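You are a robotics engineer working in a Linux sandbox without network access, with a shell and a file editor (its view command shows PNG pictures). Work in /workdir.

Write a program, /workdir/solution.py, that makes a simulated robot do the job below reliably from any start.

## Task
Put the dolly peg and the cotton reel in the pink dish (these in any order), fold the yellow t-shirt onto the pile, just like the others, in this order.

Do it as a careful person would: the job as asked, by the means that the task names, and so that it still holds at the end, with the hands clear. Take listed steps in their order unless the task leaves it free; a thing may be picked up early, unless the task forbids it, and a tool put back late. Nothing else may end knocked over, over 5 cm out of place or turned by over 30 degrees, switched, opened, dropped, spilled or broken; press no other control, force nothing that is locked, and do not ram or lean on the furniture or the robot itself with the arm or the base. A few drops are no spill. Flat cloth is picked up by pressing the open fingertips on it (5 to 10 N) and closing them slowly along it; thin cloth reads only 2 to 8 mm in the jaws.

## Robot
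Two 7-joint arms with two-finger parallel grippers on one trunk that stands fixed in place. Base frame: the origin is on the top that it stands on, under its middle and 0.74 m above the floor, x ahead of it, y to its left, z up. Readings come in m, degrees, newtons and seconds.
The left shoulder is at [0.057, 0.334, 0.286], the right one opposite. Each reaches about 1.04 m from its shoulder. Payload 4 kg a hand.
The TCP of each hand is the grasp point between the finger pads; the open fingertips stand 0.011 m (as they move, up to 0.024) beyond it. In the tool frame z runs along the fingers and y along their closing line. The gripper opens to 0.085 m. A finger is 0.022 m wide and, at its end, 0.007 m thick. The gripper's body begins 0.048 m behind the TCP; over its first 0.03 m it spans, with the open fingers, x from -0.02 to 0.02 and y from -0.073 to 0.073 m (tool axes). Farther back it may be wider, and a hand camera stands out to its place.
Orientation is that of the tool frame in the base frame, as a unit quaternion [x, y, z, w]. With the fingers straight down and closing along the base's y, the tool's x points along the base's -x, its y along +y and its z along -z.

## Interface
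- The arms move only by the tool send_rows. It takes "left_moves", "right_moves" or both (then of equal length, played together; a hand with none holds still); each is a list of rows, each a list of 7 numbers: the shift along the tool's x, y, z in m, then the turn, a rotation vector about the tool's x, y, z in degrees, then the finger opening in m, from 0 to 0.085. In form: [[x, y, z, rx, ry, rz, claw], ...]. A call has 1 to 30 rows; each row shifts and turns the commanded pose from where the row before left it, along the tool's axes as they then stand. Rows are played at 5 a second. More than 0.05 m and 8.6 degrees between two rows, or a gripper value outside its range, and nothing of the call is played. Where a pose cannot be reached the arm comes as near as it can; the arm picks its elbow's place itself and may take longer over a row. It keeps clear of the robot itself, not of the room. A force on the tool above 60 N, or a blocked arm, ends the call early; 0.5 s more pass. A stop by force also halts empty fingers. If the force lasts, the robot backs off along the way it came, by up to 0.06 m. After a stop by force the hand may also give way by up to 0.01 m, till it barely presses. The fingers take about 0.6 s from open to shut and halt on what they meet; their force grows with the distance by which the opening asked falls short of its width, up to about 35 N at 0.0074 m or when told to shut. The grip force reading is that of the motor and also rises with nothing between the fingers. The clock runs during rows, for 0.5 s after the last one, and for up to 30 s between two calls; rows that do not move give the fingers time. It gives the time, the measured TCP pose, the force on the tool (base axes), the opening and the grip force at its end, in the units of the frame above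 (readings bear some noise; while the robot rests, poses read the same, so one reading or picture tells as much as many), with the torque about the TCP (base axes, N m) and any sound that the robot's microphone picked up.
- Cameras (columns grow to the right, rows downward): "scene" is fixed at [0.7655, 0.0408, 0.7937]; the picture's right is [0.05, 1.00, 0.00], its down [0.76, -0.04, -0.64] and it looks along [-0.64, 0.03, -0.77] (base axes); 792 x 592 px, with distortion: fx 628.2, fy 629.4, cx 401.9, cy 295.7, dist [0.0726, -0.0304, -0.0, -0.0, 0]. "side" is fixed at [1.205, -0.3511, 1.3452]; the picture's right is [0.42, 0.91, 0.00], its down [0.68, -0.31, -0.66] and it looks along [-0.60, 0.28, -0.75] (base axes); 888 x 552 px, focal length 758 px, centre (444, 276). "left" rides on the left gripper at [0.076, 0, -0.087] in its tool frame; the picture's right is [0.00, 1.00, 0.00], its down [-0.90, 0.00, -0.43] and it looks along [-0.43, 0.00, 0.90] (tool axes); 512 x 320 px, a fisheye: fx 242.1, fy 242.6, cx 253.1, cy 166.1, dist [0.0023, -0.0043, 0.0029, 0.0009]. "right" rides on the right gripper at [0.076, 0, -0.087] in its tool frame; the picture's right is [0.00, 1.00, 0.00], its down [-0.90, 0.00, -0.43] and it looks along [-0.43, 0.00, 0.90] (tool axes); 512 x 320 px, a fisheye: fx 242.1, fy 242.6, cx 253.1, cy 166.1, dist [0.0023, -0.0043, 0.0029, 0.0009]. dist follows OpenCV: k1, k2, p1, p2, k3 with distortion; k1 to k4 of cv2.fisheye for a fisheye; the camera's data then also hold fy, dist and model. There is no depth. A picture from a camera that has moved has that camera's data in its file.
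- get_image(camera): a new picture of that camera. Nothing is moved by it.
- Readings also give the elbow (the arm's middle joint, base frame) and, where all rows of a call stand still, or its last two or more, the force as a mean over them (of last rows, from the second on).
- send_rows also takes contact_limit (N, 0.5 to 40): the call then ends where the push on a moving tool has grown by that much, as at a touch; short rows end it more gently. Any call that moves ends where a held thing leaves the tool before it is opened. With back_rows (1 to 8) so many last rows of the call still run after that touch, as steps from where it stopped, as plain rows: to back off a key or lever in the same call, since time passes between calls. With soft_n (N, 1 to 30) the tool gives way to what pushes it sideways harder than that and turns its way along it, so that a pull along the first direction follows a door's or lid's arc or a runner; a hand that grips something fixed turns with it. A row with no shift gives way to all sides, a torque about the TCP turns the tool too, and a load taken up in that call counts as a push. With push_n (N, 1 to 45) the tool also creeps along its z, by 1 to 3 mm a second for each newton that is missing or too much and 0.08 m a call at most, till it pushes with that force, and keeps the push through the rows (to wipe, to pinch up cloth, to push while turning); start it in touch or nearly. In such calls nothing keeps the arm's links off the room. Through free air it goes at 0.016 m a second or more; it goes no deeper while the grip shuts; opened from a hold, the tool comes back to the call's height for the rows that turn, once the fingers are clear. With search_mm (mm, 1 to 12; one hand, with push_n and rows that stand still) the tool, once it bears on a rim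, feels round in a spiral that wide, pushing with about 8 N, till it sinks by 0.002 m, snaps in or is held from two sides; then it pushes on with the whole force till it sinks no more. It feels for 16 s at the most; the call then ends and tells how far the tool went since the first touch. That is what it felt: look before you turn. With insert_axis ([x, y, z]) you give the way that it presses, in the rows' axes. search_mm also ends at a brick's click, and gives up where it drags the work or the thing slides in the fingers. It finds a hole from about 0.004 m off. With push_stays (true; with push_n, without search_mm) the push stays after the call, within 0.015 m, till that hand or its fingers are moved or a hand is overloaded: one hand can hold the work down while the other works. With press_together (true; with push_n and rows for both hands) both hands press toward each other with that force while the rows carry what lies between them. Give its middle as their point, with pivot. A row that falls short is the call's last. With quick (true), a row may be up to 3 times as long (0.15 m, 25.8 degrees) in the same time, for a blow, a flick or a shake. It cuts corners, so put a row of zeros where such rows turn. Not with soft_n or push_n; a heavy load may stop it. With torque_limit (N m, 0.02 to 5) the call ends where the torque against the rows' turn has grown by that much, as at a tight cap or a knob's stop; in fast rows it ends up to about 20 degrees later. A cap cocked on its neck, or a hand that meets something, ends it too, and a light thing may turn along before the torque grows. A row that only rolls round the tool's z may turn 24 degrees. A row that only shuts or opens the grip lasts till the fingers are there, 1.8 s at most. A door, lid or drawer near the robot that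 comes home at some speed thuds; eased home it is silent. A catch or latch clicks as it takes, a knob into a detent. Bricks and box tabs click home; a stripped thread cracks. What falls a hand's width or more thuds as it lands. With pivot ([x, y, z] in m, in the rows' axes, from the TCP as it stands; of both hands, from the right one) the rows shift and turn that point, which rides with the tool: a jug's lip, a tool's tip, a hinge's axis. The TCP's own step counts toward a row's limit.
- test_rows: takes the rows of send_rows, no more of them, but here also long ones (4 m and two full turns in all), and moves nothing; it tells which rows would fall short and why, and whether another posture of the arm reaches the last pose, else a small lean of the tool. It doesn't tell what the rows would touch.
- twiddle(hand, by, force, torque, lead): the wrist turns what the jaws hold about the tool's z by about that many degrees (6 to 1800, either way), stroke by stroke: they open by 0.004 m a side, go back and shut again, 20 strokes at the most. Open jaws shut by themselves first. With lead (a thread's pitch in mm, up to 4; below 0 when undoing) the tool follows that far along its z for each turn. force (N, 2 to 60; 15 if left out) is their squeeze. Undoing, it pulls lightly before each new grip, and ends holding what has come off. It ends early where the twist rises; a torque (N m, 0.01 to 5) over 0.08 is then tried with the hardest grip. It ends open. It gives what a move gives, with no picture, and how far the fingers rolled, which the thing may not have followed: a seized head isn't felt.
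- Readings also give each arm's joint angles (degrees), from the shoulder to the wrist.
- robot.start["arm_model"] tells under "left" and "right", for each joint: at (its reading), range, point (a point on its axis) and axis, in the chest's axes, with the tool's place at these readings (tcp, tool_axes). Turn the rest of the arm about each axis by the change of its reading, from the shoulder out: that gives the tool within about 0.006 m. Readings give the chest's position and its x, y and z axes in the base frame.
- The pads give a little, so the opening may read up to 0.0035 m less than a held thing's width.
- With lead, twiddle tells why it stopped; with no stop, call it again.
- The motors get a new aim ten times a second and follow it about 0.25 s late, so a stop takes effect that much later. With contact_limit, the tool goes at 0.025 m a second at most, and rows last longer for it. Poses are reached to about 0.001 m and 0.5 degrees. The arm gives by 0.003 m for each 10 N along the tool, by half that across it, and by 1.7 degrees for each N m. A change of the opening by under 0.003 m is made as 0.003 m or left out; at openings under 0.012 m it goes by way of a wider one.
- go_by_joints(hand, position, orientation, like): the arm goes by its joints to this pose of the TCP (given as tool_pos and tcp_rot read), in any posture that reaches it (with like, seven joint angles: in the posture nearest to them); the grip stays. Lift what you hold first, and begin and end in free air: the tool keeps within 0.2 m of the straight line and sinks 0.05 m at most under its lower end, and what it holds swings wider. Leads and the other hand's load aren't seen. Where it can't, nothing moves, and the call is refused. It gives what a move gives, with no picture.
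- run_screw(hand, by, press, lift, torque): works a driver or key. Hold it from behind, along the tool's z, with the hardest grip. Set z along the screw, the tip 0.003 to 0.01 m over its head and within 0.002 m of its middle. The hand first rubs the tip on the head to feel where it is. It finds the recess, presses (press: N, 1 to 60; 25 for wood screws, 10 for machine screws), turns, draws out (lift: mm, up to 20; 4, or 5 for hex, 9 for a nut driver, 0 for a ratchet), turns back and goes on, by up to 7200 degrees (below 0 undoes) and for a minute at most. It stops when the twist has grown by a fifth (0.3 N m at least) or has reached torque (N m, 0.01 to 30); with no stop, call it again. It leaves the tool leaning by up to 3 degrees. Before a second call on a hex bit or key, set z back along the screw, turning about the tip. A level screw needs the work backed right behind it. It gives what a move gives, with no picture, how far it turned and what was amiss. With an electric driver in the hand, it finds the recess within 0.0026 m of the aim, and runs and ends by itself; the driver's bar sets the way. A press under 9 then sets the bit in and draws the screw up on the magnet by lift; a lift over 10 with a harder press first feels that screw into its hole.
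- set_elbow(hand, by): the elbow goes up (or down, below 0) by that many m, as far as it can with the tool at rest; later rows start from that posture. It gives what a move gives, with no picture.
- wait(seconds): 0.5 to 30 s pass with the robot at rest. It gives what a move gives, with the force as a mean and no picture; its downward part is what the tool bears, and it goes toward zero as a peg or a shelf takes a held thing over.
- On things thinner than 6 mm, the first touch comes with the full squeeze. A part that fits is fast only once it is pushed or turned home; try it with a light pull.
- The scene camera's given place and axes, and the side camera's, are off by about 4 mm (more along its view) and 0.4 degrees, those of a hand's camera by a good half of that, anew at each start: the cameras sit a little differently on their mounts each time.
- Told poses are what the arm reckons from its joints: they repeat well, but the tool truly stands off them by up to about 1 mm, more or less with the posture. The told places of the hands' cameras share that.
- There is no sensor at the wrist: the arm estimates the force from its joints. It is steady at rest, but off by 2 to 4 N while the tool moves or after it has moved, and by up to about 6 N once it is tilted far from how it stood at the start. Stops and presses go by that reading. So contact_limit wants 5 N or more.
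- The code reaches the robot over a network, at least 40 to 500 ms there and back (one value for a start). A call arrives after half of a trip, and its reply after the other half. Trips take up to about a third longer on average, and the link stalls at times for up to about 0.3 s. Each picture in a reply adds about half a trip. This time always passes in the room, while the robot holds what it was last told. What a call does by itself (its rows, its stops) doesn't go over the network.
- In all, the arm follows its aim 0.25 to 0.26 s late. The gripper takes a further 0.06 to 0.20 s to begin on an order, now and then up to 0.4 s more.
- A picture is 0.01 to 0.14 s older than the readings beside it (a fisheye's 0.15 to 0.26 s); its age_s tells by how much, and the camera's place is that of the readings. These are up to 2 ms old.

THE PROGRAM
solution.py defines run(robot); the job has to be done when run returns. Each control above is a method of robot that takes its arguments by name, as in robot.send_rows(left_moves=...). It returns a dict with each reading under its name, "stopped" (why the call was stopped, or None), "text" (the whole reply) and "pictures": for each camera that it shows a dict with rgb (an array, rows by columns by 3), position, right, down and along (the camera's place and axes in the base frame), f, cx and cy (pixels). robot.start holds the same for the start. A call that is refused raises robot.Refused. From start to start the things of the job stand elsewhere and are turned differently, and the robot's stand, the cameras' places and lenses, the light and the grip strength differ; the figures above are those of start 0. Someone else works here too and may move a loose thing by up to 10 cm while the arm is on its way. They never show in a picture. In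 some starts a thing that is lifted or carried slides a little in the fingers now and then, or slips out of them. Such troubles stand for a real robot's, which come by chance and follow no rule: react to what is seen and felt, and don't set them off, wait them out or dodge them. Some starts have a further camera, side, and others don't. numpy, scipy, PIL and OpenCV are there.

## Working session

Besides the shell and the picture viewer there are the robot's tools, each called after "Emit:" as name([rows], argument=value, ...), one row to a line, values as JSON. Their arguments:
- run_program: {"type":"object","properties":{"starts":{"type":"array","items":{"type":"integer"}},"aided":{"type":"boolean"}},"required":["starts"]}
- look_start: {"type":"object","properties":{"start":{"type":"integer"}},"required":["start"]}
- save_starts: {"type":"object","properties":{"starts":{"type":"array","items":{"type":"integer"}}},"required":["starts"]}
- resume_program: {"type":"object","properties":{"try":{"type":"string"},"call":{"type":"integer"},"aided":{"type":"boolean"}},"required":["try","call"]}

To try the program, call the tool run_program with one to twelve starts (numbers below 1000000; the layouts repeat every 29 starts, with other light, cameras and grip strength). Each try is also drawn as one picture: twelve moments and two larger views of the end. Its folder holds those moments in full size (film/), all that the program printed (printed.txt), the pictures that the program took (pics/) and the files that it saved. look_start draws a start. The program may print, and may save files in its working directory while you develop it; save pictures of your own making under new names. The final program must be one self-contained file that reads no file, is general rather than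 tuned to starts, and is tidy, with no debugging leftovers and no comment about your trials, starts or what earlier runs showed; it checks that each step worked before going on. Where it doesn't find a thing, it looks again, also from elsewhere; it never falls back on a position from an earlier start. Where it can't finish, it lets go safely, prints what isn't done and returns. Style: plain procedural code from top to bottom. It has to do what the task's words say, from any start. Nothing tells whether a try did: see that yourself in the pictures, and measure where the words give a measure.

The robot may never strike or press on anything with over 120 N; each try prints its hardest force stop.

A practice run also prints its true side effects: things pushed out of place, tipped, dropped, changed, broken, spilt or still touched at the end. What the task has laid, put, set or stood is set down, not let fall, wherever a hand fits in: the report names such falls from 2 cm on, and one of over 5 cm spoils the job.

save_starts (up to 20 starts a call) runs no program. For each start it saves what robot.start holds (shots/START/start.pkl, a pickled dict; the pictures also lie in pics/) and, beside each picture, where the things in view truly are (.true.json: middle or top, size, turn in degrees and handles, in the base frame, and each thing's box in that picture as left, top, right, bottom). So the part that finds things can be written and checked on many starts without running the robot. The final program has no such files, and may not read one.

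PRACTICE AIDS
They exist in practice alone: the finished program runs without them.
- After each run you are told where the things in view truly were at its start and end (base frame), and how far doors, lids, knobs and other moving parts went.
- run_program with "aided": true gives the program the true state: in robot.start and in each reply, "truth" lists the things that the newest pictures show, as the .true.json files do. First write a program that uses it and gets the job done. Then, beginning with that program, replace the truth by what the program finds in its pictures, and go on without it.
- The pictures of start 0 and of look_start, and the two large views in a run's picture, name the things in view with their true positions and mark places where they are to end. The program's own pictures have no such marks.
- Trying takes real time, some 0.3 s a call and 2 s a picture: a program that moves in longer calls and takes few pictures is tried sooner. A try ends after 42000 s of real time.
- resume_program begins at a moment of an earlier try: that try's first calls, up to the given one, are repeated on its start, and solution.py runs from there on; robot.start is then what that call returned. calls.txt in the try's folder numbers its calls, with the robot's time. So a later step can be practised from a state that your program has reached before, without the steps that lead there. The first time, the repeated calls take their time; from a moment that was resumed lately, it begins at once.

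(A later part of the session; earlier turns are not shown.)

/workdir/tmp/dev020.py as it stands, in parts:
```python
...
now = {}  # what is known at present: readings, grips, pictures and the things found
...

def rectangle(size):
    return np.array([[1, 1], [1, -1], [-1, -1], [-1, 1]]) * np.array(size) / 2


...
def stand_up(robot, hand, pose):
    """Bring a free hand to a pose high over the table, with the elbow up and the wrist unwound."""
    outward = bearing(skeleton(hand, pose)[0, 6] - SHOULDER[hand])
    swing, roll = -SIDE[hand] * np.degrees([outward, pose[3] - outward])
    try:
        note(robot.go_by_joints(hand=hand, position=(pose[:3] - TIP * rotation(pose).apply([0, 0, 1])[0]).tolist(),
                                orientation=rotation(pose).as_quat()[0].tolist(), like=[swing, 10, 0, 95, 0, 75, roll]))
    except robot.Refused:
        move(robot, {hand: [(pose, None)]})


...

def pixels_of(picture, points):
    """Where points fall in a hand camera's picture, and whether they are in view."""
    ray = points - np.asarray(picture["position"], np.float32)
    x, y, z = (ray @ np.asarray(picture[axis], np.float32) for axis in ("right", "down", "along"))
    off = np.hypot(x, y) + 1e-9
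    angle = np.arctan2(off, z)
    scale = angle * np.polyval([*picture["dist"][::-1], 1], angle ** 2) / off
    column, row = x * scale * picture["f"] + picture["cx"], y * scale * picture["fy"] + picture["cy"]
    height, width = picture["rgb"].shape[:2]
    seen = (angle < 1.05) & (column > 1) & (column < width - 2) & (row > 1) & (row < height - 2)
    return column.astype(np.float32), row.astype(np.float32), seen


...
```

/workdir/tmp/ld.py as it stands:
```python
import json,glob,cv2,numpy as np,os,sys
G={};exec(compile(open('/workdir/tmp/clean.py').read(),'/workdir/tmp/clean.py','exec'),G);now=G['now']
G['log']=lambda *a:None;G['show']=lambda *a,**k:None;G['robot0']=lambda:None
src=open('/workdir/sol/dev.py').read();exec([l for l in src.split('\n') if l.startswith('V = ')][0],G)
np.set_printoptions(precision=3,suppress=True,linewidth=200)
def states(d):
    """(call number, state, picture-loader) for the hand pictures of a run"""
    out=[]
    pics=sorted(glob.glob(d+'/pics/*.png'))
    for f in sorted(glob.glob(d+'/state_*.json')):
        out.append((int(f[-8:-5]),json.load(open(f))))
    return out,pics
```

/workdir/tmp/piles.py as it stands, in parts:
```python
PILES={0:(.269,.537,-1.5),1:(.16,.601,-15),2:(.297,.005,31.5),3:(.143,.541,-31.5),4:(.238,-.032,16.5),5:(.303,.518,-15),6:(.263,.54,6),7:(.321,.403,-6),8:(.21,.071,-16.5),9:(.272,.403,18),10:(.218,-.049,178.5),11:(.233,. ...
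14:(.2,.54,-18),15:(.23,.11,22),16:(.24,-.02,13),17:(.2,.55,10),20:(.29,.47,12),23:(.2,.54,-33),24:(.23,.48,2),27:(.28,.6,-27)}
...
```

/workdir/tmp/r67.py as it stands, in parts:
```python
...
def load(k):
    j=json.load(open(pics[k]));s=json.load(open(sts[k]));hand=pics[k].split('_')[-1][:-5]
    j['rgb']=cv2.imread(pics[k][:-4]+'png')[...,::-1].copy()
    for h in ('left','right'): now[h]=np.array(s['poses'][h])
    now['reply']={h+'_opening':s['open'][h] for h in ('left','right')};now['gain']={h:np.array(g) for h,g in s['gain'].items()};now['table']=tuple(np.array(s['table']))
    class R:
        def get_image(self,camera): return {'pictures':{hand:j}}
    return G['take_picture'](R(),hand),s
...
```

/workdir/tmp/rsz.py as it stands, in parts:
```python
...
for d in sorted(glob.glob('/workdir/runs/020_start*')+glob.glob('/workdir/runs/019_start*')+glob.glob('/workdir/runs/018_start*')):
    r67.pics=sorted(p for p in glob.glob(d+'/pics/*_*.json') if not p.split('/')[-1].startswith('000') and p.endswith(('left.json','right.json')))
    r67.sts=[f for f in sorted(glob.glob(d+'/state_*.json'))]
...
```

Emit:
run_program(starts=[1000,1005,1010,1015,1020,1025,1030,1035,1040,1045,1050,1055], aided=false)

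```text
start 1000: the program ran to its end; ended at 1617 s after 661 calls; force stops 1, the hardest at 121 N; side effects: none; picture: runs/021_start1000/film.png
truly, at the start (base frame, m): dolly peg middle [0.252, -0.085, 0.008], turned 72.0 degrees; dolly dish top [0.111, -0.125, 0.004], turned 107.0 degrees; cotton reel middle [0.259, 0.07, 0.021], turned 95.0 degrees; yellow t-shirt middle [0.213, 0.312, 0.03], its own corners (two of the hem, then the upper outer ends) [[0.249, 0.302, 0.002], [0.243, 0.244, 0.002], [0.259, 0.282, 0.023], [0.179, 0.31, 0.001]], the middle of its top edge [0.183, 0.246, 0.003], 21% lying open; pink dish middle [0.111, -0.125, 0.018], turned 107.0 degrees; folded teal t-shirt middle [0.205, 0.537, 0.031], turned 72.0 degrees; folded red t-shirt middle [0.21, 0.544, 0.01], turned 69.0 degrees
truly, at the end (base frame, m): dolly peg middle [0.102, -0.118, 0.012], turned 20.0 degrees; dolly dish top [0.11, -0.124, 0.004], turned 109.0 degrees; cotton reel middle [0.144, -0.135, 0.025], turned 177.0 degrees; yellow t-shirt middle [0.303, 0.208, 0.018], its own corners (two of the hem, then the upper outer ends) [[0.255, 0.229, 0.005], [0.1, 0.242, 0.016], [0.354, 0.182, 0.018], [0.328, 0.269, 0.001]], the middle of its top edge [0.374, 0.145, 0.002], 35% lying open
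Not done: the t-shirt is not folded onto the pile

start 1005: the program ran to its end; ended at 383 s after 163 calls; force stops 0; side effects: none; picture: runs/021_start1005/film.png
truly, at the start (base frame, m): dolly peg middle [0.387, -0.09, 0.008], turned 171.0 degrees; dolly dish top [0.153, -0.198, 0.004], turned 74.0 degrees; cotton reel middle [0.289, -0.127, 0.021], turned 1.0 degrees; yellow t-shirt middle [0.203, 0.141, 0.03], its own corners (two of the hem, then the upper outer ends) [[0.24, 0.142, 0.002], [0.251, 0.085, 0.002], [0.256, 0.126, 0.023], [0.171, 0.129, 0.001]], the middle of its top edge [0.194, 0.07, 0.003], 21% lying open
truly, at the end (base frame, m): dolly peg middle [0.152, -0.21, 0.012], turned 159.0 degrees; dolly dish top [0.154, -0.194, 0.004], turned 72.0 degrees; cotton reel middle [0.138, -0.172, 0.025], turned 40.0 degrees; yellow t-shirt middle [0.322, 0.512, 0.055], its own corners (two of the hem, then the upper outer ends) [[0.23, 0.468, 0.065], [0.204, 0.529, 0.059], [0.326, 0.462, 0.064], [0.303, 0.545, 0.053]], the middle of its top edge [0.233, 0.488, 0.057], 26% lying open
Done.

start 1010: the program ran to its end; ended at 923 s after 351 calls; force stops 0; side effects: none; picture: runs/021_start1010/film.png
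truly, at the start (base frame, m): dolly peg middle [0.371, -0.146, 0.008], turned 83.0 degrees; dolly dish top [0.232, -0.064, 0.004], turned 26.0 degrees; cotton reel middle [0.346, -0.057, 0.021], turned 70.0 degrees; yellow t-shirt middle [0.235, 0.241, 0.03], its own corners (two of the hem, then the upper outer ends) [[0.272, 0.238, 0.002], [0.277, 0.18, 0.002], [0.286, 0.221, 0.023], [0.202, 0.232, 0.001]], the middle of its top edge [0.218, 0.171, 0.003], 21% lying open; pink dish middle [0.232, -0.064, 0.018], turned 26.0 degrees; folded teal t-shirt middle [0.227, 0.483, 0.031], turned 92.0 degrees; folded red t-shirt middle [0.228, 0.49, 0.01], turned 90.0 degrees
truly, at the end (base frame, m): dolly peg middle [0.225, -0.065, 0.012], turned 116.0 degrees; dolly dish top [0.234, -0.057, 0.004], turned 27.0 degrees; cotton reel middle [0.241, -0.021, 0.025], turned 65.0 degrees; yellow t-shirt middle [0.251, 0.487, 0.054], its own corners (two of the hem, then the upper outer ends) [[0.156, 0.435, 0.052], [0.153, 0.52, 0.051], [0.216, 0.438, 0.059], [0.236, 0.511, 0.052]], the middle of its top edge [0.147, 0.488, 0.044], 27% lying open
Done.

start 1015: the program ran to its end; ended at 1269 s after 466 calls; force stops 0; side effects: none; picture: runs/021_start1015/film.png
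truly, at the start (base frame, m): dolly peg middle [0.262, 0.011, 0.008], turned -147.0 degrees; dolly dish top [0.196, -0.175, 0.004], turned 81.0 degrees; cotton reel middle [0.456, -0.14, 0.021], turned 151.0 degrees; yellow t-shirt middle [0.195, 0.216, 0.03], its own corners (two of the hem, then the upper outer ends) [[0.231, 0.226, 0.002], [0.255, 0.173, 0.002], [0.25, 0.214, 0.023], [0.167, 0.197, 0.001]], the middle of its top edge [0.203, 0.144, 0.003], 21% lying open; pink dish middle [0.196, -0.175, 0.018], turned 81.0 degrees
truly, at the end (base frame, m): dolly peg middle [0.198, -0.19, 0.012], turned 170.0 degrees; dolly dish top [0.196, -0.173, 0.004], turned 80.0 degrees; cotton reel middle [0.174, -0.143, 0.025], turned -160.0 degrees; yellow t-shirt middle [0.314, 0.564, 0.059], its own corners (two of the hem, then the upper outer ends) [[0.222, 0.479, 0.045], [0.207, 0.618, 0.045], [0.284, 0.547, 0.082], [0.291, 0.561, 0.046]], the middle of its top edge [0.273, 0.615, 0.076], 27% lying open
Not done: the t-shirt is not folded onto the pile

start 1020: the program ran to its end; ended at 773 s after 322 calls; force stops 0; side effects: none; picture: runs/021_start1020/film.png
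truly, at the start (base frame, m): dolly peg middle [0.273, -0.037, 0.008], turned -178.0 degrees; dolly dish top [0.184, -0.187, 0.004], turned 55.0 degrees; cotton reel middle [0.198, 0.028, 0.021], turned 69.0 degrees; yellow t-shirt middle [0.16, 0.196, 0.03], its own corners (two of the hem, then the upper outer ends) [[0.195, 0.206, 0.002], [0.221, 0.153, 0.002], [0.215, 0.194, 0.023], [0.132, 0.176, 0.001]], the middle of its top edge [0.169, 0.124, 0.003], 21% lying open; pink dish middle [0.184, -0.187, 0.018], turned 55.0 degrees; folded teal t-shirt middle [0.294, 0.516, 0.031], turned 76.0 degrees; folded red t-shirt middle [0.298, 0.526, 0.01], turned 74.0 degrees
truly, at the end (base frame, m): dolly peg middle [0.178, -0.201, 0.012], turned 141.0 degrees; dolly dish top [0.186, -0.187, 0.004], turned 54.0 degrees; cotton reel middle [0.18, -0.154, 0.025], turned 61.0 degrees; yellow t-shirt middle [0.322, 0.505, 0.055], its own corners (two of the hem, then the upper outer ends) [[0.19, 0.449, 0.049], [0.247, 0.565, 0.045], [0.275, 0.476, 0.046], [0.32, 0.532, 0.061]], the middle of its top edge [0.222, 0.532, 0.043], 27% lying open
Done.

start 1025: the program ran to its end; ended at 538 s after 220 calls; force stops 0; side effects: none; picture: runs/021_start1025/film.png
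truly, at the start (base frame, m): dolly peg middle [0.215, 0.386, 0.008], turned 4.0 degrees; dolly dish top [0.203, 0.555, 0.004], turned -119.0 degrees; cotton reel middle [0.02, 0.546, 0.021], turned -80.0 degrees; yellow t-shirt middle [0.207, 0.194, 0.03], its own corners (two of the hem, then the upper outer ends) [[0.171, 0.204, 0.002], [0.178, 0.262, 0.002], [0.161, 0.224, 0.023], [0.241, 0.196, 0.001]], the middle of its top edge [0.237, 0.26, 0.003], 21% lying open; folded teal t-shirt middle [0.224, -0.053, 0.031], turned -92.0 degrees; folded red t-shirt middle [0.223, -0.064, 0.01], turned -95.0 degrees; pink dish middle [0.203, 0.555, 0.018], turned -119.0 degrees
truly, at the end (base frame, m): dolly peg middle [0.207, 0.536, 0.012], turned -32.0 degrees; dolly dish top [0.206, 0.555, 0.004], turned -120.0 degrees; cotton reel middle [0.189, 0.594, 0.025], turned -79.0 degrees; yellow t-shirt middle [0.208, -0.046, 0.056], its own corners (two of the hem, then the upper outer ends) [[0.319, 0.034, 0.069], [0.301, -0.092, 0.049], [0.223, -0.041, 0.068], [0.198, -0.043, 0.05]], the middle of its top edge [0.302, -0.026, 0.053], 26% lying open
Done.

start 1030: the program ran to its end; ended at 489 s after 203 calls; force stops 0; side effects: none; picture: runs/021_start1030/film.png
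truly, at the start (base frame, m): dolly peg middle [0.356, -0.566, 0.008], turned -22.0 degrees; dolly dish top [0.125, -0.673, 0.004], turned 109.0 degrees; cotton reel middle [0.21, -0.497, 0.021], turned -100.0 degrees; yellow t-shirt middle [0.253, -0.33, 0.03], its own corners (two of the hem, then the upper outer ends) [[0.289, -0.32, 0.002], [0.314, -0.373, 0.002], [0.308, -0.331, 0.023], [0.225, -0.35, 0.001]], the middle of its top edge [0.262, -0.402, 0.003], 21% lying open; folded teal t-shirt middle [0.229, 0.114, 0.031], turned 112.0 degrees; pink dish middle [0.125, -0.673, 0.018], turned 109.0 degrees; folded red t-shirt middle [0.227, 0.122, 0.01], turned 109.0 degrees
truly, at the end (base frame, m): dolly peg middle [0.114, -0.665, 0.012], turned 18.0 degrees; dolly dish top [0.126, -0.677, 0.004], turned 108.0 degrees; cotton reel middle [0.16, -0.691, 0.025], turned -126.0 degrees; yellow t-shirt middle [0.245, 0.127, 0.055], its own corners (two of the hem, then the upper outer ends) [[0.163, 0.053, 0.051], [0.149, 0.123, 0.052], [0.247, 0.107, 0.052], [0.213, 0.16, 0.057]], the middle of its top edge [0.164, 0.114, 0.069], 27% lying open; folded teal t-shirt middle [0.229, 0.114, 0.031], turned 112.0 degrees
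Done.

start 1035: the program ran to its end; ended at 1276 s after 470 calls; force stops 1, the hardest at 140 N; side effects: none; picture: runs/021_start1035/film.png
truly, at the start (base frame, m): dolly peg middle [0.293, -0.187, 0.008], turned 58.0 degrees; dolly dish top [0.139, -0.114, 0.004], turned 114.0 degrees; cotton reel middle [0.334, -0.014, 0.021], turned -174.0 degrees; yellow t-shirt middle [0.198, 0.226, 0.03], its own corners (two of the hem, then the upper outer ends) [[0.233, 0.238, 0.002], [0.26, 0.185, 0.002], [0.252, 0.227, 0.023], [0.171, 0.205, 0.001]], the middle of its top edge [0.209, 0.155, 0.003], 21% lying open; folded teal t-shirt middle [0.29, 0.472, 0.031], turned 102.0 degrees; folded red t-shirt middle [0.288, 0.474, 0.01], turned 99.0 degrees
truly, at the end (base frame, m): dolly peg middle [0.126, -0.108, 0.012], turned 23.0 degrees; dolly dish top [0.139, -0.117, 0.004], turned 115.0 degrees; cotton reel middle [0.171, -0.118, 0.025], turned -89.0 degrees; yellow t-shirt middle [0.305, 0.476, 0.057], its own corners (two of the hem, then the upper outer ends) [[0.217, 0.415, 0.052], [0.233, 0.486, 0.045], [0.274, 0.43, 0.064], [0.285, 0.498, 0.055]], the middle of its top edge [0.218, 0.442, 0.052], 27% lying open; folded teal t-shirt middle [0.29, 0.471, 0.031], turned 104.0 degrees
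Done.

start 1040: the program ran to its end; ended at 1431 s after 523 calls; force stops 0; side effects: none; picture: runs/021_start1040/film.png
truly, at the start (base frame, m): dolly peg middle [0.411, -0.553, 0.008], turned -171.0 degrees; dolly dish top [0.241, -0.586, 0.004], turned -33.0 degrees; cotton reel middle [0.404, -0.35, 0.021], turned 80.0 degrees; yellow t-shirt middle [0.224, -0.249, 0.03], its own corners (two of the hem, then the upper outer ends) [[0.259, -0.262, 0.002], [0.248, -0.319, 0.002], [0.268, -0.282, 0.023], [0.19, -0.249, 0.001]], the middle of its top edge [0.189, -0.312, 0.003], 21% lying open; pink dish middle [0.241, -0.586, 0.018], turned -33.0 degrees; folded teal t-shirt middle [0.198, 0.066, 0.031], turned 85.0 degrees
truly, at the end (base frame, m): dolly peg middle [0.221, -0.587, 0.012], turned -122.0 degrees; dolly dish top [0.238, -0.589, 0.004], turned -33.0 degrees; cotton reel middle [0.272, -0.572, 0.025], turned 78.0 degrees; yellow t-shirt middle [0.202, 0.076, 0.055], its own corners (two of the hem, then the upper outer ends) [[0.093, 0.017, 0.043], [0.101, 0.109, 0.056], [0.171, 0.073, 0.046], [0.175, 0.109, 0.058]], the middle of its top edge [0.105, 0.059, 0.05], 27% lying open
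Done.

start 1045: the program ran to its end; ended at 479 s after 209 calls; force stops 0; side effects: none; picture: runs/021_start1045/film.png
truly, at the start (base frame, m): dolly peg middle [0.364, 0.21, 0.008], turned 56.0 degrees; dolly dish top [0.239, -0.111, 0.004], turned -123.0 degrees; cotton reel middle [0.396, -0.108, 0.021], turned -3.0 degrees; yellow t-shirt middle [0.241, 0.323, 0.03], its own corners (two of the hem, then the upper outer ends) [[0.277, 0.321, 0.002], [0.284, 0.263, 0.002], [0.292, 0.304, 0.023], [0.208, 0.313, 0.001]], the middle of its top edge [0.226, 0.252, 0.003], 21% lying open; pink dish middle [0.239, -0.111, 0.018], turned -123.0 degrees
truly, at the end (base frame, m): dolly peg middle [0.237, -0.136, 0.012], turned -33.0 degrees; dolly dish top [0.239, -0.113, 0.004], turned -123.0 degrees; cotton reel middle [0.231, -0.084, 0.025], turned 24.0 degrees; yellow t-shirt middle [0.16, 0.582, 0.057], its own corners (two of the hem, then the upper outer ends) [[0.041, 0.581, 0.06], [0.11, 0.672, 0.057], [0.152, 0.569, 0.049], [0.144, 0.623, 0.058]], the middle of its top edge [0.08, 0.624, 0.061], 25% lying open
Done.

start 1050: the program ran to its end; ended at 458 s after 175 calls; force stops 0; side effects: none; picture: runs/021_start1050/film.png
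truly, at the start (base frame, m): dolly peg middle [0.35, -0.181, 0.008], turned -3.0 degrees; dolly dish top [0.173, -0.025, 0.004], turned 75.0 degrees; cotton reel middle [0.337, -0.053, 0.021], turned -52.0 degrees; yellow t-shirt middle [0.229, 0.139, 0.03], its own corners (two of the hem, then the upper outer ends) [[0.262, 0.155, 0.002], [0.296, 0.107, 0.002], [0.284, 0.147, 0.023], [0.205, 0.115, 0.001]], the middle of its top edge [0.25, 0.07, 0.003], 21% lying open; folded teal t-shirt middle [0.258, 0.537, 0.031], turned 96.0 degrees; pink dish middle [0.173, -0.025, 0.018], turned 75.0 degrees; folded red t-shirt middle [0.255, 0.542, 0.01], turned 94.0 degrees
truly, at the end (base frame, m): dolly peg middle [0.174, -0.057, 0.012], turned -20.0 degrees; dolly dish top [0.173, -0.023, 0.004], turned 72.0 degrees; cotton reel middle [0.156, -0.021, 0.025], turned -12.0 degrees; yellow t-shirt middle [0.273, 0.532, 0.054], its own corners (two of the hem, then the upper outer ends) [[0.189, 0.502, 0.051], [0.167, 0.578, 0.052], [0.24, 0.489, 0.053], [0.27, 0.558, 0.059]], the middle of its top edge [0.185, 0.539, 0.061], 28% lying open
Done.

start 1055: the program ran to its end; ended at 1212 s after 413 calls; force stops 0; side effects: none; picture: runs/021_start1055/film.png
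truly, at the start (base frame, m): dolly peg middle [0.075, 0.591, 0.008], turned 163.0 degrees; dolly dish top [0.231, 0.674, 0.004], turned -104.0 degrees; cotton reel middle [0.01, 0.532, 0.021], turned 93.0 degrees; yellow t-shirt middle [0.244, 0.286, 0.03], its own corners (two of the hem, then the upper outer ends) [[0.208, 0.28, 0.002], [0.189, 0.335, 0.002], [0.19, 0.294, 0.023], [0.274, 0.302, 0.001]], the middle of its top edge [0.244, 0.358, 0.003], 21% lying open; folded teal t-shirt middle [0.233, 0.045, 0.031], turned -77.0 degrees; folded red t-shirt middle [0.235, 0.043, 0.01], turned -80.0 degrees; pink dish middle [0.231, 0.674, 0.018], turned -104.0 degrees
truly, at the end (base frame, m): dolly peg middle [0.231, 0.654, 0.012], turned 168.0 degrees; dolly dish top [0.232, 0.673, 0.004], turned -104.0 degrees; cotton reel middle [0.21, 0.697, 0.025], turned 98.0 degrees; yellow t-shirt middle [0.218, 0.032, 0.056], its own corners (two of the hem, then the upper outer ends) [[0.31, 0.134, 0.06], [0.31, -0.017, 0.046], [0.248, 0.06, 0.064], [0.246, 0.006, 0.046]], the middle of its top edge [0.309, 0.078, 0.045], 27% lying open
Done.
```

```bash
cd /workdir/runs; for s in 1000 1035; do echo == $s; cat 021_start$s/printed.txt; grep -n -iE "stop|force| N" 021_start$s/calls.txt | head; ls 021_start$s 021_start$s/film; done; head -5 021_start1000/calls.txt; ls -la --time-style=full-iso 021_start*/printed.txt 021_start1000/pics/000_left.png
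```

```text
== 1000
Not done: the t-shirt is not folded onto the pile
021_start1000:
calls.txt
film
film.png
pics
printed.txt
solution.py

021_start1000/film:
00_0s.png
01_55s.png
02_89s.png
03_146s.png
04_236s.png
05_379s.png
06_527s.png
07_727s.png
08_901s.png
09_1115s.png
10_1307s.png
11_1617s.png
== 1035
Done.
021_start1035:
calls.txt
film
film.png
pics
printed.txt
solution.py

021_start1035/film:
00_0s.png
01_42s.png
02_79s.png
03_136s.png
04_198s.png
05_291s.png
06_417s.png
07_580s.png
08_764s.png
09_950s.png
10_1115s.png
11_1276s.png
1 8.0 s go_by_joints
2 16.4 s go_by_joints
3 17.8 s send_rows
4 17.9 s get_image
5 18.1 s get_image
-rw-r--r-- 1 agent agent 219076 1970-01-01 00:00:00.000000000 +0000 021_start1000/pics/000_left.png
-rw-r--r-- 1 agent agent     50 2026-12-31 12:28:24.712197859 +0000 021_start1000/printed.txt
-rw-r--r-- 1 agent agent      6 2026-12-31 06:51:11.854865170 +0000 021_start1005/printed.txt
-rw-r--r-- 1 agent agent      6 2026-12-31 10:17:20.991203342 +0000 021_start1010/printed.txt
-rw-r--r-- 1 agent agent     50 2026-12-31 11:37:50.902986436 +0000 021_start1015/printed.txt
-rw-r--r-- 1 agent agent      6 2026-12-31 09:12:27.279378205 +0000 021_start1020/printed.txt
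-rw-r--r-- 1 agent agent      6 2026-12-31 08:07:18.161212805 +0000 021_start1025/printed.txt
-rw-r--r-- 1 agent agent      6 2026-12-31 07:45:03.531918897 +0000 021_start1030/printed.txt
-rw-r--r-- 1 agent agent      6 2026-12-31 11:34:15.454996112 +0000 021_start1035/printed.txt
-rw-r--r-- 1 agent agent      6 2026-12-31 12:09:24.143619297 +0000 021_start1040/printed.txt
-rw-r--r-- 1 agent agent      6 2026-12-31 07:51:43.052556841 +0000 021_start1045/printed.txt
-rw-r--r-- 1 agent agent      6 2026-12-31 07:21:23.671677460 +0000 021_start1050/printed.txt
-rw-r--r-- 1 agent agent      6 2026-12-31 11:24:51.787103986 +0000 021_start1055/printed.txt
```

```bash
cd /workdir/tmp; cat > end21.py <<'E'
from ld import *
from piles import *
import re
B=sys.argv[1];tiles=[]
for d in sorted(glob.glob(f'/workdir/runs/{B}_start*')):
    n=int(d.split('start')[1]);x,y,a=PILES[n%29]
    pics=sorted((p for p in glob.glob(d+'/pics/*.json') if p.endswith(('left.json','right.json'))),key=lambda p:int(os.path.basename(p).split('_')[0]))
    best=None
    for p in pics[-6:]:
        j=json.load(open(p));dist=np.linalg.norm(np.array(j['position'][:2])-[x,y])
        if dist<0.2: best=(p,j)
    if best is None: best=(pics[-1],json.load(open(pics[-1])))
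    p,j=best;j['rgb']=cv2.imread(p[:-4]+'png')[...,::-1].copy();j['hidden']=np.zeros(j['rgb'].shape[:2],'u1');now['table']=(np.full(2,-9),np.full(2,9))
    fr=(np.array([x,y]),np.radians(a))
    # view in the pile's own frame
    u=np.arange(-.16,.16,.0008);U,W=np.meshgrid(u,u);xy=G['place'](fr,np.stack([U,W],-1));c,r,_=G['pixels_of'](j,np.dstack([xy,np.full(U.shape,.054)]).astype('f4'))
    im=cv2.remap(j['rgb'],c,r,cv2.INTER_CUBIC)[:400,:400]
    hsv=cv2.cvtColor(im,cv2.COLOR_RGB2HSV);im=im[...,::-1].copy()
    for sz,col in (((.176,.217),(255,255,255)),((.226,.267),(0,0,255))):
        cv2.polylines(im,[((G['rectangle'](sz)+.16)/.0008).astype('i4')],True,col,1)
    cv2.putText(im,f'{n} {os.path.basename(p)[:-5]}',(4,16),0,.55,(255,0,0),2);tiles.append(im)
while len(tiles)%4: tiles.append(tiles[0]*0)
cv2.imwrite('o.png',np.vstack([np.hstack(tiles[i:i+4]) for i in range(0,len(tiles),4)]))
E
cat piles.py | cut -c1-900; python end21.py 021
```

```text
PILES={0:(.269,.537,-1.5),1:(.16,.601,-15),2:(.297,.005,31.5),3:(.143,.541,-31.5),4:(.238,-.032,16.5),5:(.303,.518,-15),6:(.263,.54,6),7:(.321,.403,-6),8:(.21,.071,-16.5),9:(.272,.403,18),10:(.218,-.049,178.5),11:(.233,.042,195),12:(.267,.606,4.5),13:(.311,.273,-15),22:(.322,.61,-7.5),26:(.243,.52,21),
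14:(.2,.54,-18),15:(.23,.11,22),16:(.24,-.02,13),17:(.2,.55,10),20:(.29,.47,12),23:(.2,.54,-33),24:(.23,.48,2),27:(.28,.6,-27)}
def table(n):
    import numpy as np
    lo={1:-.4,2:-.945,3:-.495,4:-.945,7:-.546,8:-.85,9:-.546,10:-.546,13:-.642,26:-.498,15:-.85,16:-.945,25:-.945}.get(n,-.446)
    f=.442 if n in(3,26) else .622 if n in(10,11) else .49
    T=(np.array([f-.71,lo]),np.array([f,lo+1.39]));return T,(T[0]-.02,T[1]+[.02 if f>.6 else .25,.03])Traceback (most recent call last):
  File "/workdir/tmp/end21.py", line 6, in <module>
    n=int(d.split('start')[1]);x,y,a=PILES[n%29]
                                     ~~~~~^^^^^^
KeyError: 19
```

View /workdir/tmp/o.png

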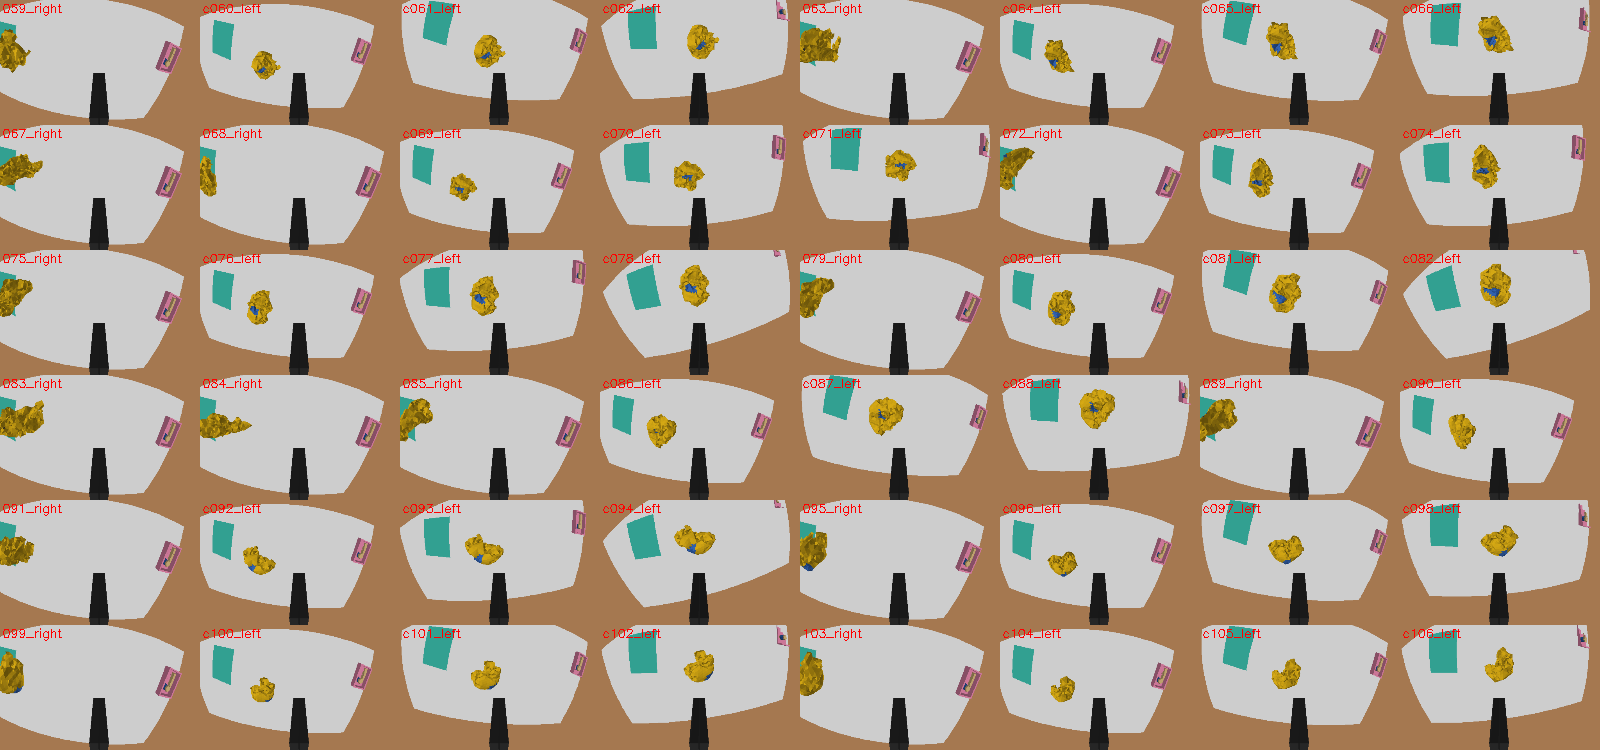

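```bash
cd /workdir/tmp; python - <<'E'
import json,glob,re
P={}
for f in glob.glob('/workdir/runs/0[12]*_start*/state_*.json'):
    n=int(f.split('start')[1].split('/')[0])%29
    k=int(f.split('_')[-1][:-5])
    if k>150: continue
    for t in json.load(open(f))['truth']:
        if 'teal' in t['name']: P.setdefault(n,(t['centre'][0],t['centre'][1],t['yaw']-90))
print(sorted(P.items()))
open('piles2.py','w').write('PILES='+repr(P))
E
sed -i 's/from piles import/from piles2 import/' end21.py; python end21.py 021
```

```text
[(0, (0.263, 0.537, -2.0)), (1, (0.152, 0.599, -14.0)), (2, (0.288, -0.005, 31.0)), (3, (0.14, 0.537, -33.0)), (4, (0.239, -0.029, 13.0)), (5, (0.294, 0.516, -14.0)), (6, (0.258, 0.537, 6.0)), (7, (0.316, 0.405, -7.0)), (8, (0.211, 0.062, -17.0)), (9, (0.268, 0.395, 16.0)), (10, (0.224, -0.053, -182.0)), (11, (0.233, 0.045, -167.0)), (12, (0.259, 0.602, 1.0)), (13, (0.303, 0.272, -15.0)), (14, (0.205, 0.537, -18.0)), (15, (0.229, 0.114, 22.0)), (16, (0.243, -0.019, 13.0)), (17, (0.205, 0.546, 10.0)), (18, (0.135, 0.602, -26.0)), (19, (0.296, 0.511, 15.0)), (20, (0.29, 0.472, 12.0)), (21, (0.302, 0.599, 20.0)), (22, (0.317, 0.609, -11.0)), (23, (0.197, 0.537, -33.0)), (24, (0.227, 0.483, 2.0)), (25, (0.198, 0.066, -5.0)), (26, (0.246, 0.527, 22.0)), (27, (0.276, 0.601, -27.0)), (28, (0.207, 0.622, -14.0))]
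```

View /workdir/tmp/o.png

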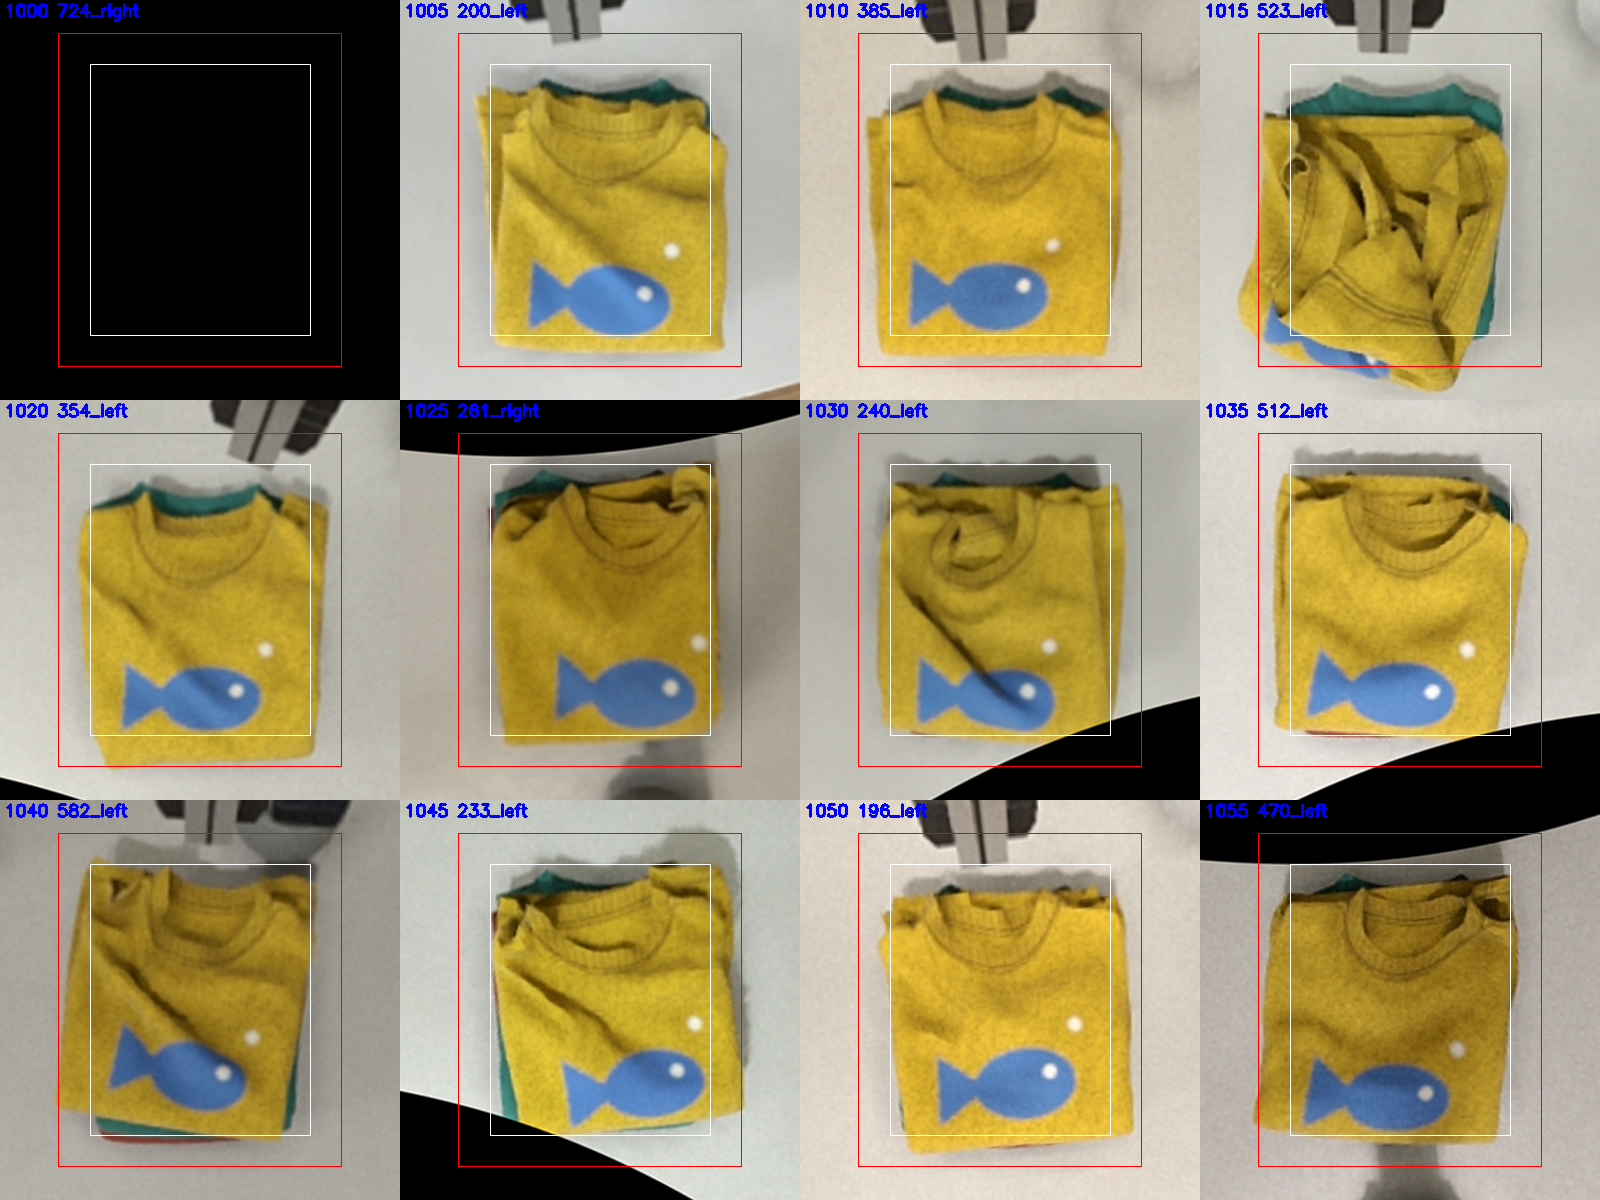

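```bash
cd /workdir/tmp; cat > tl.py <<'E'
import sys,glob,json,os,cv2,numpy as np
d='/workdir/runs/'+sys.argv[1];a,b=int(sys.argv[2]),int(sys.argv[3])
calls=[l.split() for l in open(d+'/calls.txt')]
pics=sorted((p for p in glob.glob(d+'/pics/*.json') if not os.path.basename(p).startswith('000')),key=lambda p:int(os.path.basename(p).split('_')[0]))
k=0;t0=0;line=[];tiles=[]
for c in calls:
    n,t=int(c[0]),float(c[1])
    if c[3]=='get_image':
        p=pics[k];k+=1;j=json.load(open(p))
        if a<=n<=b:
            print(' '.join(line),'|',n,'t=%.0f'%t,os.path.basename(p)[:-5],np.round(j['position'],2).tolist())
            im=cv2.resize(cv2.imread(p[:-4]+'png'),(200,125),interpolation=cv2.INTER_AREA);cv2.putText(im,'%d %s t%.0f'%(n,p.split('_')[-1][0],t),(2,12),0,.45,(0,0,255),1);tiles.append(im)
        line=[]
    else: line.append(('J' if c[3]=='go_by_joints' else '')+'%.1f'%(t-t0)+''.join(c[4:]))
    t0=t
while len(tiles)%8: tiles.append(tiles[0]*0)
cv2.imwrite('o.png',np.vstack([np.hstack(tiles[i:i+8]) for i in range(0,len(tiles),8)]))
E
python tl.py 021_start1035 60 470
```

```text
1.7 | 60 t=105 076_left [0.3, 0.21, 0.41]
1.9 | 62 t=107 078_left [0.3, 0.14, 0.38]
4.2 3.6 | 65 t=115 082_right [0.21, -0.03, 0.2]
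1.3 2.0 1.9 4.0 2.9 1.6 2.3 2.2 | 74 t=134 093_right [0.31, -0.36, 0.29]
2.4 2.6 | 77 t=139 097_left [0.3, 0.21, 0.41]
1.8 | 79 t=141 099_left [0.3, 0.21, 0.41]
1.3 J1.9 | 82 t=144 103_left [0.3, 0.14, 0.38]
1.4 2.2 2.5 7.4 3.4 | 88 t=161 110_right [0.39, -0.0, 0.39]
2.5 1.2 1.3 3.4 4.3 2.3 6.3 3.4 | 97 t=186 122_right [0.39, -0.0, 0.39]
2.2 2.3 3.8 3.5 6.9 2.1 1.5 1.2 4.7 | 107 t=214 134_left [0.4, 0.03, 0.51]
4.1 7.6 6.9 2.6 3.8 2.6 1.3 1.4 3.5 | 117 t=248 146_left [0.4, 0.03, 0.51]
3.6 J3.0 | 120 t=255 150_right [0.31, 0.0, 0.51]
4.5 3.1 1.8 7.0 2.7 | 126 t=274 157_right [0.39, 0.0, 0.39]
4.0 5.8 7.6 1.9 1.2 2.0 4.1 J1.8 | 135 t=303 167_left [0.4, 0.03, 0.51]
4.8 8.5 6.7 2.7 3.7 2.8 1.4 2.2 4.1 | 145 t=340 179_left [0.39, 0.03, 0.51]
4.7 7.5 5.6 4.7 2.8 1.2 1.7 4.0 | 154 t=372 190_left [0.4, 0.03, 0.51]
4.5 7.5 6.3 4.5 2.8 1.3 2.2 3.1 J1.5 | 164 t=406 201_left [0.4, 0.03, 0.51]
3.6 7.5 3.8 2.0 1.5 3.3 | 171 t=428 209_left [0.42, 0.01, 0.49]
3.1 8.1 4.1 1.2 1.6 3.5 J6.2 2.5 J2.5 | 181 t=460 220_left [0.38, 0.47, 0.41]
3.7 J3.6 | 184 t=468 224_left [0.4, 0.03, 0.41]
4.1 7.9 2.3 | 188 t=482 228_left [0.31, 0.08, 0.19]
 | 189 t=483 229_right [0.48, 0.0, 0.17]
7.4 4.1 1.8 1.9 4.7 J5.1 J1.9 | 197 t=510 238_left [0.38, 0.48, 0.41]
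3.0 J3.3 | 200 t=516 241_left [0.54, 0.26, 0.47]
 | 201 t=516 242_right [0.54, -0.26, 0.47]
2.4 J2.6 | 204 t=522 246_left [0.37, 0.52, 0.41]
1.1 | 206 t=523 248_left [0.39, 0.49, 0.41]
2.2 2.7 5.8 7.5 1.0 3.4 | 213 t=546 255_right [0.39, -0.0, 0.39]
1.8 1.2 2.0 3.4 J1.8 6.0 2.5 7.0 3.5 | 223 t=575 266_right [0.39, -0.0, 0.39]
1.8 1.3 2.0 3.4 J1.7 2.5 2.2 6.3 3.5 | 233 t=600 277_right [0.39, -0.0, 0.39]
4.4 2.4 7.6 2.0 1.2 1.4 4.3 J2.0 | 242 t=625 287_left [0.4, 0.03, 0.51]
5.2 3.9 6.7 2.7 3.7 2.6 1.3 1.6 3.4 J2.7 J1.7 | 254 t=661 300_left [0.4, 0.03, 0.51]
5.2 1.3 1.4 3.2 J2.5 | 260 t=675 306_left [0.54, 0.26, 0.47]
 | 261 t=675 307_right [0.54, -0.26, 0.47]
2.5 | 263 t=678 309_right [0.4, -0.17, 0.41]
1.8 | 265 t=679 311_right [0.41, -0.17, 0.41]
1.4 | 267 t=681 313_right [0.34, -0.17, 0.41]
3.9 6.0 2.6 6.9 3.4 | 273 t=704 320_right [0.39, -0.0, 0.39]
2.6 1.3 1.2 2.7 J1.8 2.7 2.8 7.1 2.6 | 283 t=729 331_right [0.39, 0.0, 0.39]
1.8 1.2 2.0 3.5 3.4 5.8 6.7 3.4 | 292 t=757 340_right [0.39, -0.0, 0.39]
1.8 1.1 1.2 3.4 J3.9 4.0 5.8 6.5 3.4 | 302 t=788 351_right [0.39, 0.0, 0.39]
2.9 5.9 7.1 2.1 1.3 1.4 5.8 | 310 t=815 360_left [0.4, 0.04, 0.51]
5.1 7.9 6.8 2.6 3.8 2.6 1.7 1.6 3.3 J1.7 | 321 t=852 372_left [0.4, 0.03, 0.51]
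5.3 8.1 6.2 3.7 2.7 1.3 2.2 3.2 J1.5 | 331 t=886 382_left [0.39, 0.03, 0.51]
5.1 7.5 5.5 3.7 3.5 1.2 1.5 3.2 J1.7 J1.5 | 342 t=921 394_left [0.4, 0.03, 0.51]
3.5 7.2 3.1 1.2 2.2 3.3 J1.2 | 350 t=943 402_right [0.42, 0.01, 0.49]
3.1 4.2 4.1 1.2 1.5 3.6 J2.3 3.1 J3.4 | 360 t=969 413_left [0.39, 0.47, 0.41]
3.0 | 362 t=973 415_right [0.39, -0.03, 0.41]
4.0 7.9 2.1 | 366 t=987 419_left [0.47, -0.0, 0.18]
 | 367 t=987 420_right [0.3, -0.07, 0.18]
6.2 3.6 2.8 1.4 4.7 J2.4 | 374 t=1008 428_left [0.38, 0.48, 0.41]
2.7 J2.7 | 377 t=1014 431_left [0.54, 0.26, 0.47]
 | 378 t=1014 432_right [0.54, -0.26, 0.47]
2.9 | 380 t=1017 434_left [0.39, 0.48, 0.41]
1.7 | 382 t=1019 436_left [0.39, 0.47, 0.41]
2.7 2.1 2.2 7.5 1.8 3.4 | 389 t=1039 443_right [0.39, -0.0, 0.39]
2.5 1.1 1.4 2.7 5.0 2.3 7.2 2.7 | 398 t=1064 453_right [0.39, 0.0, 0.39]
4.4 5.8 7.5 2.1 1.2 1.4 4.9 J1.5 | 407 t=1093 462_left [0.4, 0.03, 0.51]
4.1 11.2 7.0 3.4 3.9 2.7 1.3 1.5 3.5 J1.4 | 418 t=1133 474_left [0.39, 0.03, 0.51]
3.6 8.1 3.5 1.3 1.6 4.0 J1.5 | 426 t=1157 482_right [0.42, 0.01, 0.49]
8.4 1.2 7.8 4.7 2.0 2.2 6.3 2.3 J2.9 | 436 t=1195 493_left [0.38, 0.47, 0.41]
3.7 J3.8 | 439 t=1202 496_left [0.4, 0.04, 0.41]
5.0 7.4 2.3 | 443 t=1217 500_left [0.32, 0.06, 0.18]
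 | 444 t=1218 501_right [0.49, 0.02, 0.17]
7.0 3.3 2.0 1.4 4.1 J4.4 J1.6 | 452 t=1242 510_left [0.38, 0.48, 0.41]
1.2 | 454 t=1243 512_left [0.32, 0.48, 0.41]
2.3 | 456 t=1245 514_right [0.31, -0.37, 0.29]
3.0 J3.5 1.6 | 460 t=1254 518_right [0.35, -0.33, 0.2]
1.4 2.0 1.8 3.9 1.9 1.6 2.9 3.4 | 469 t=1273 527_right [0.2, -0.12, 0.29]
```

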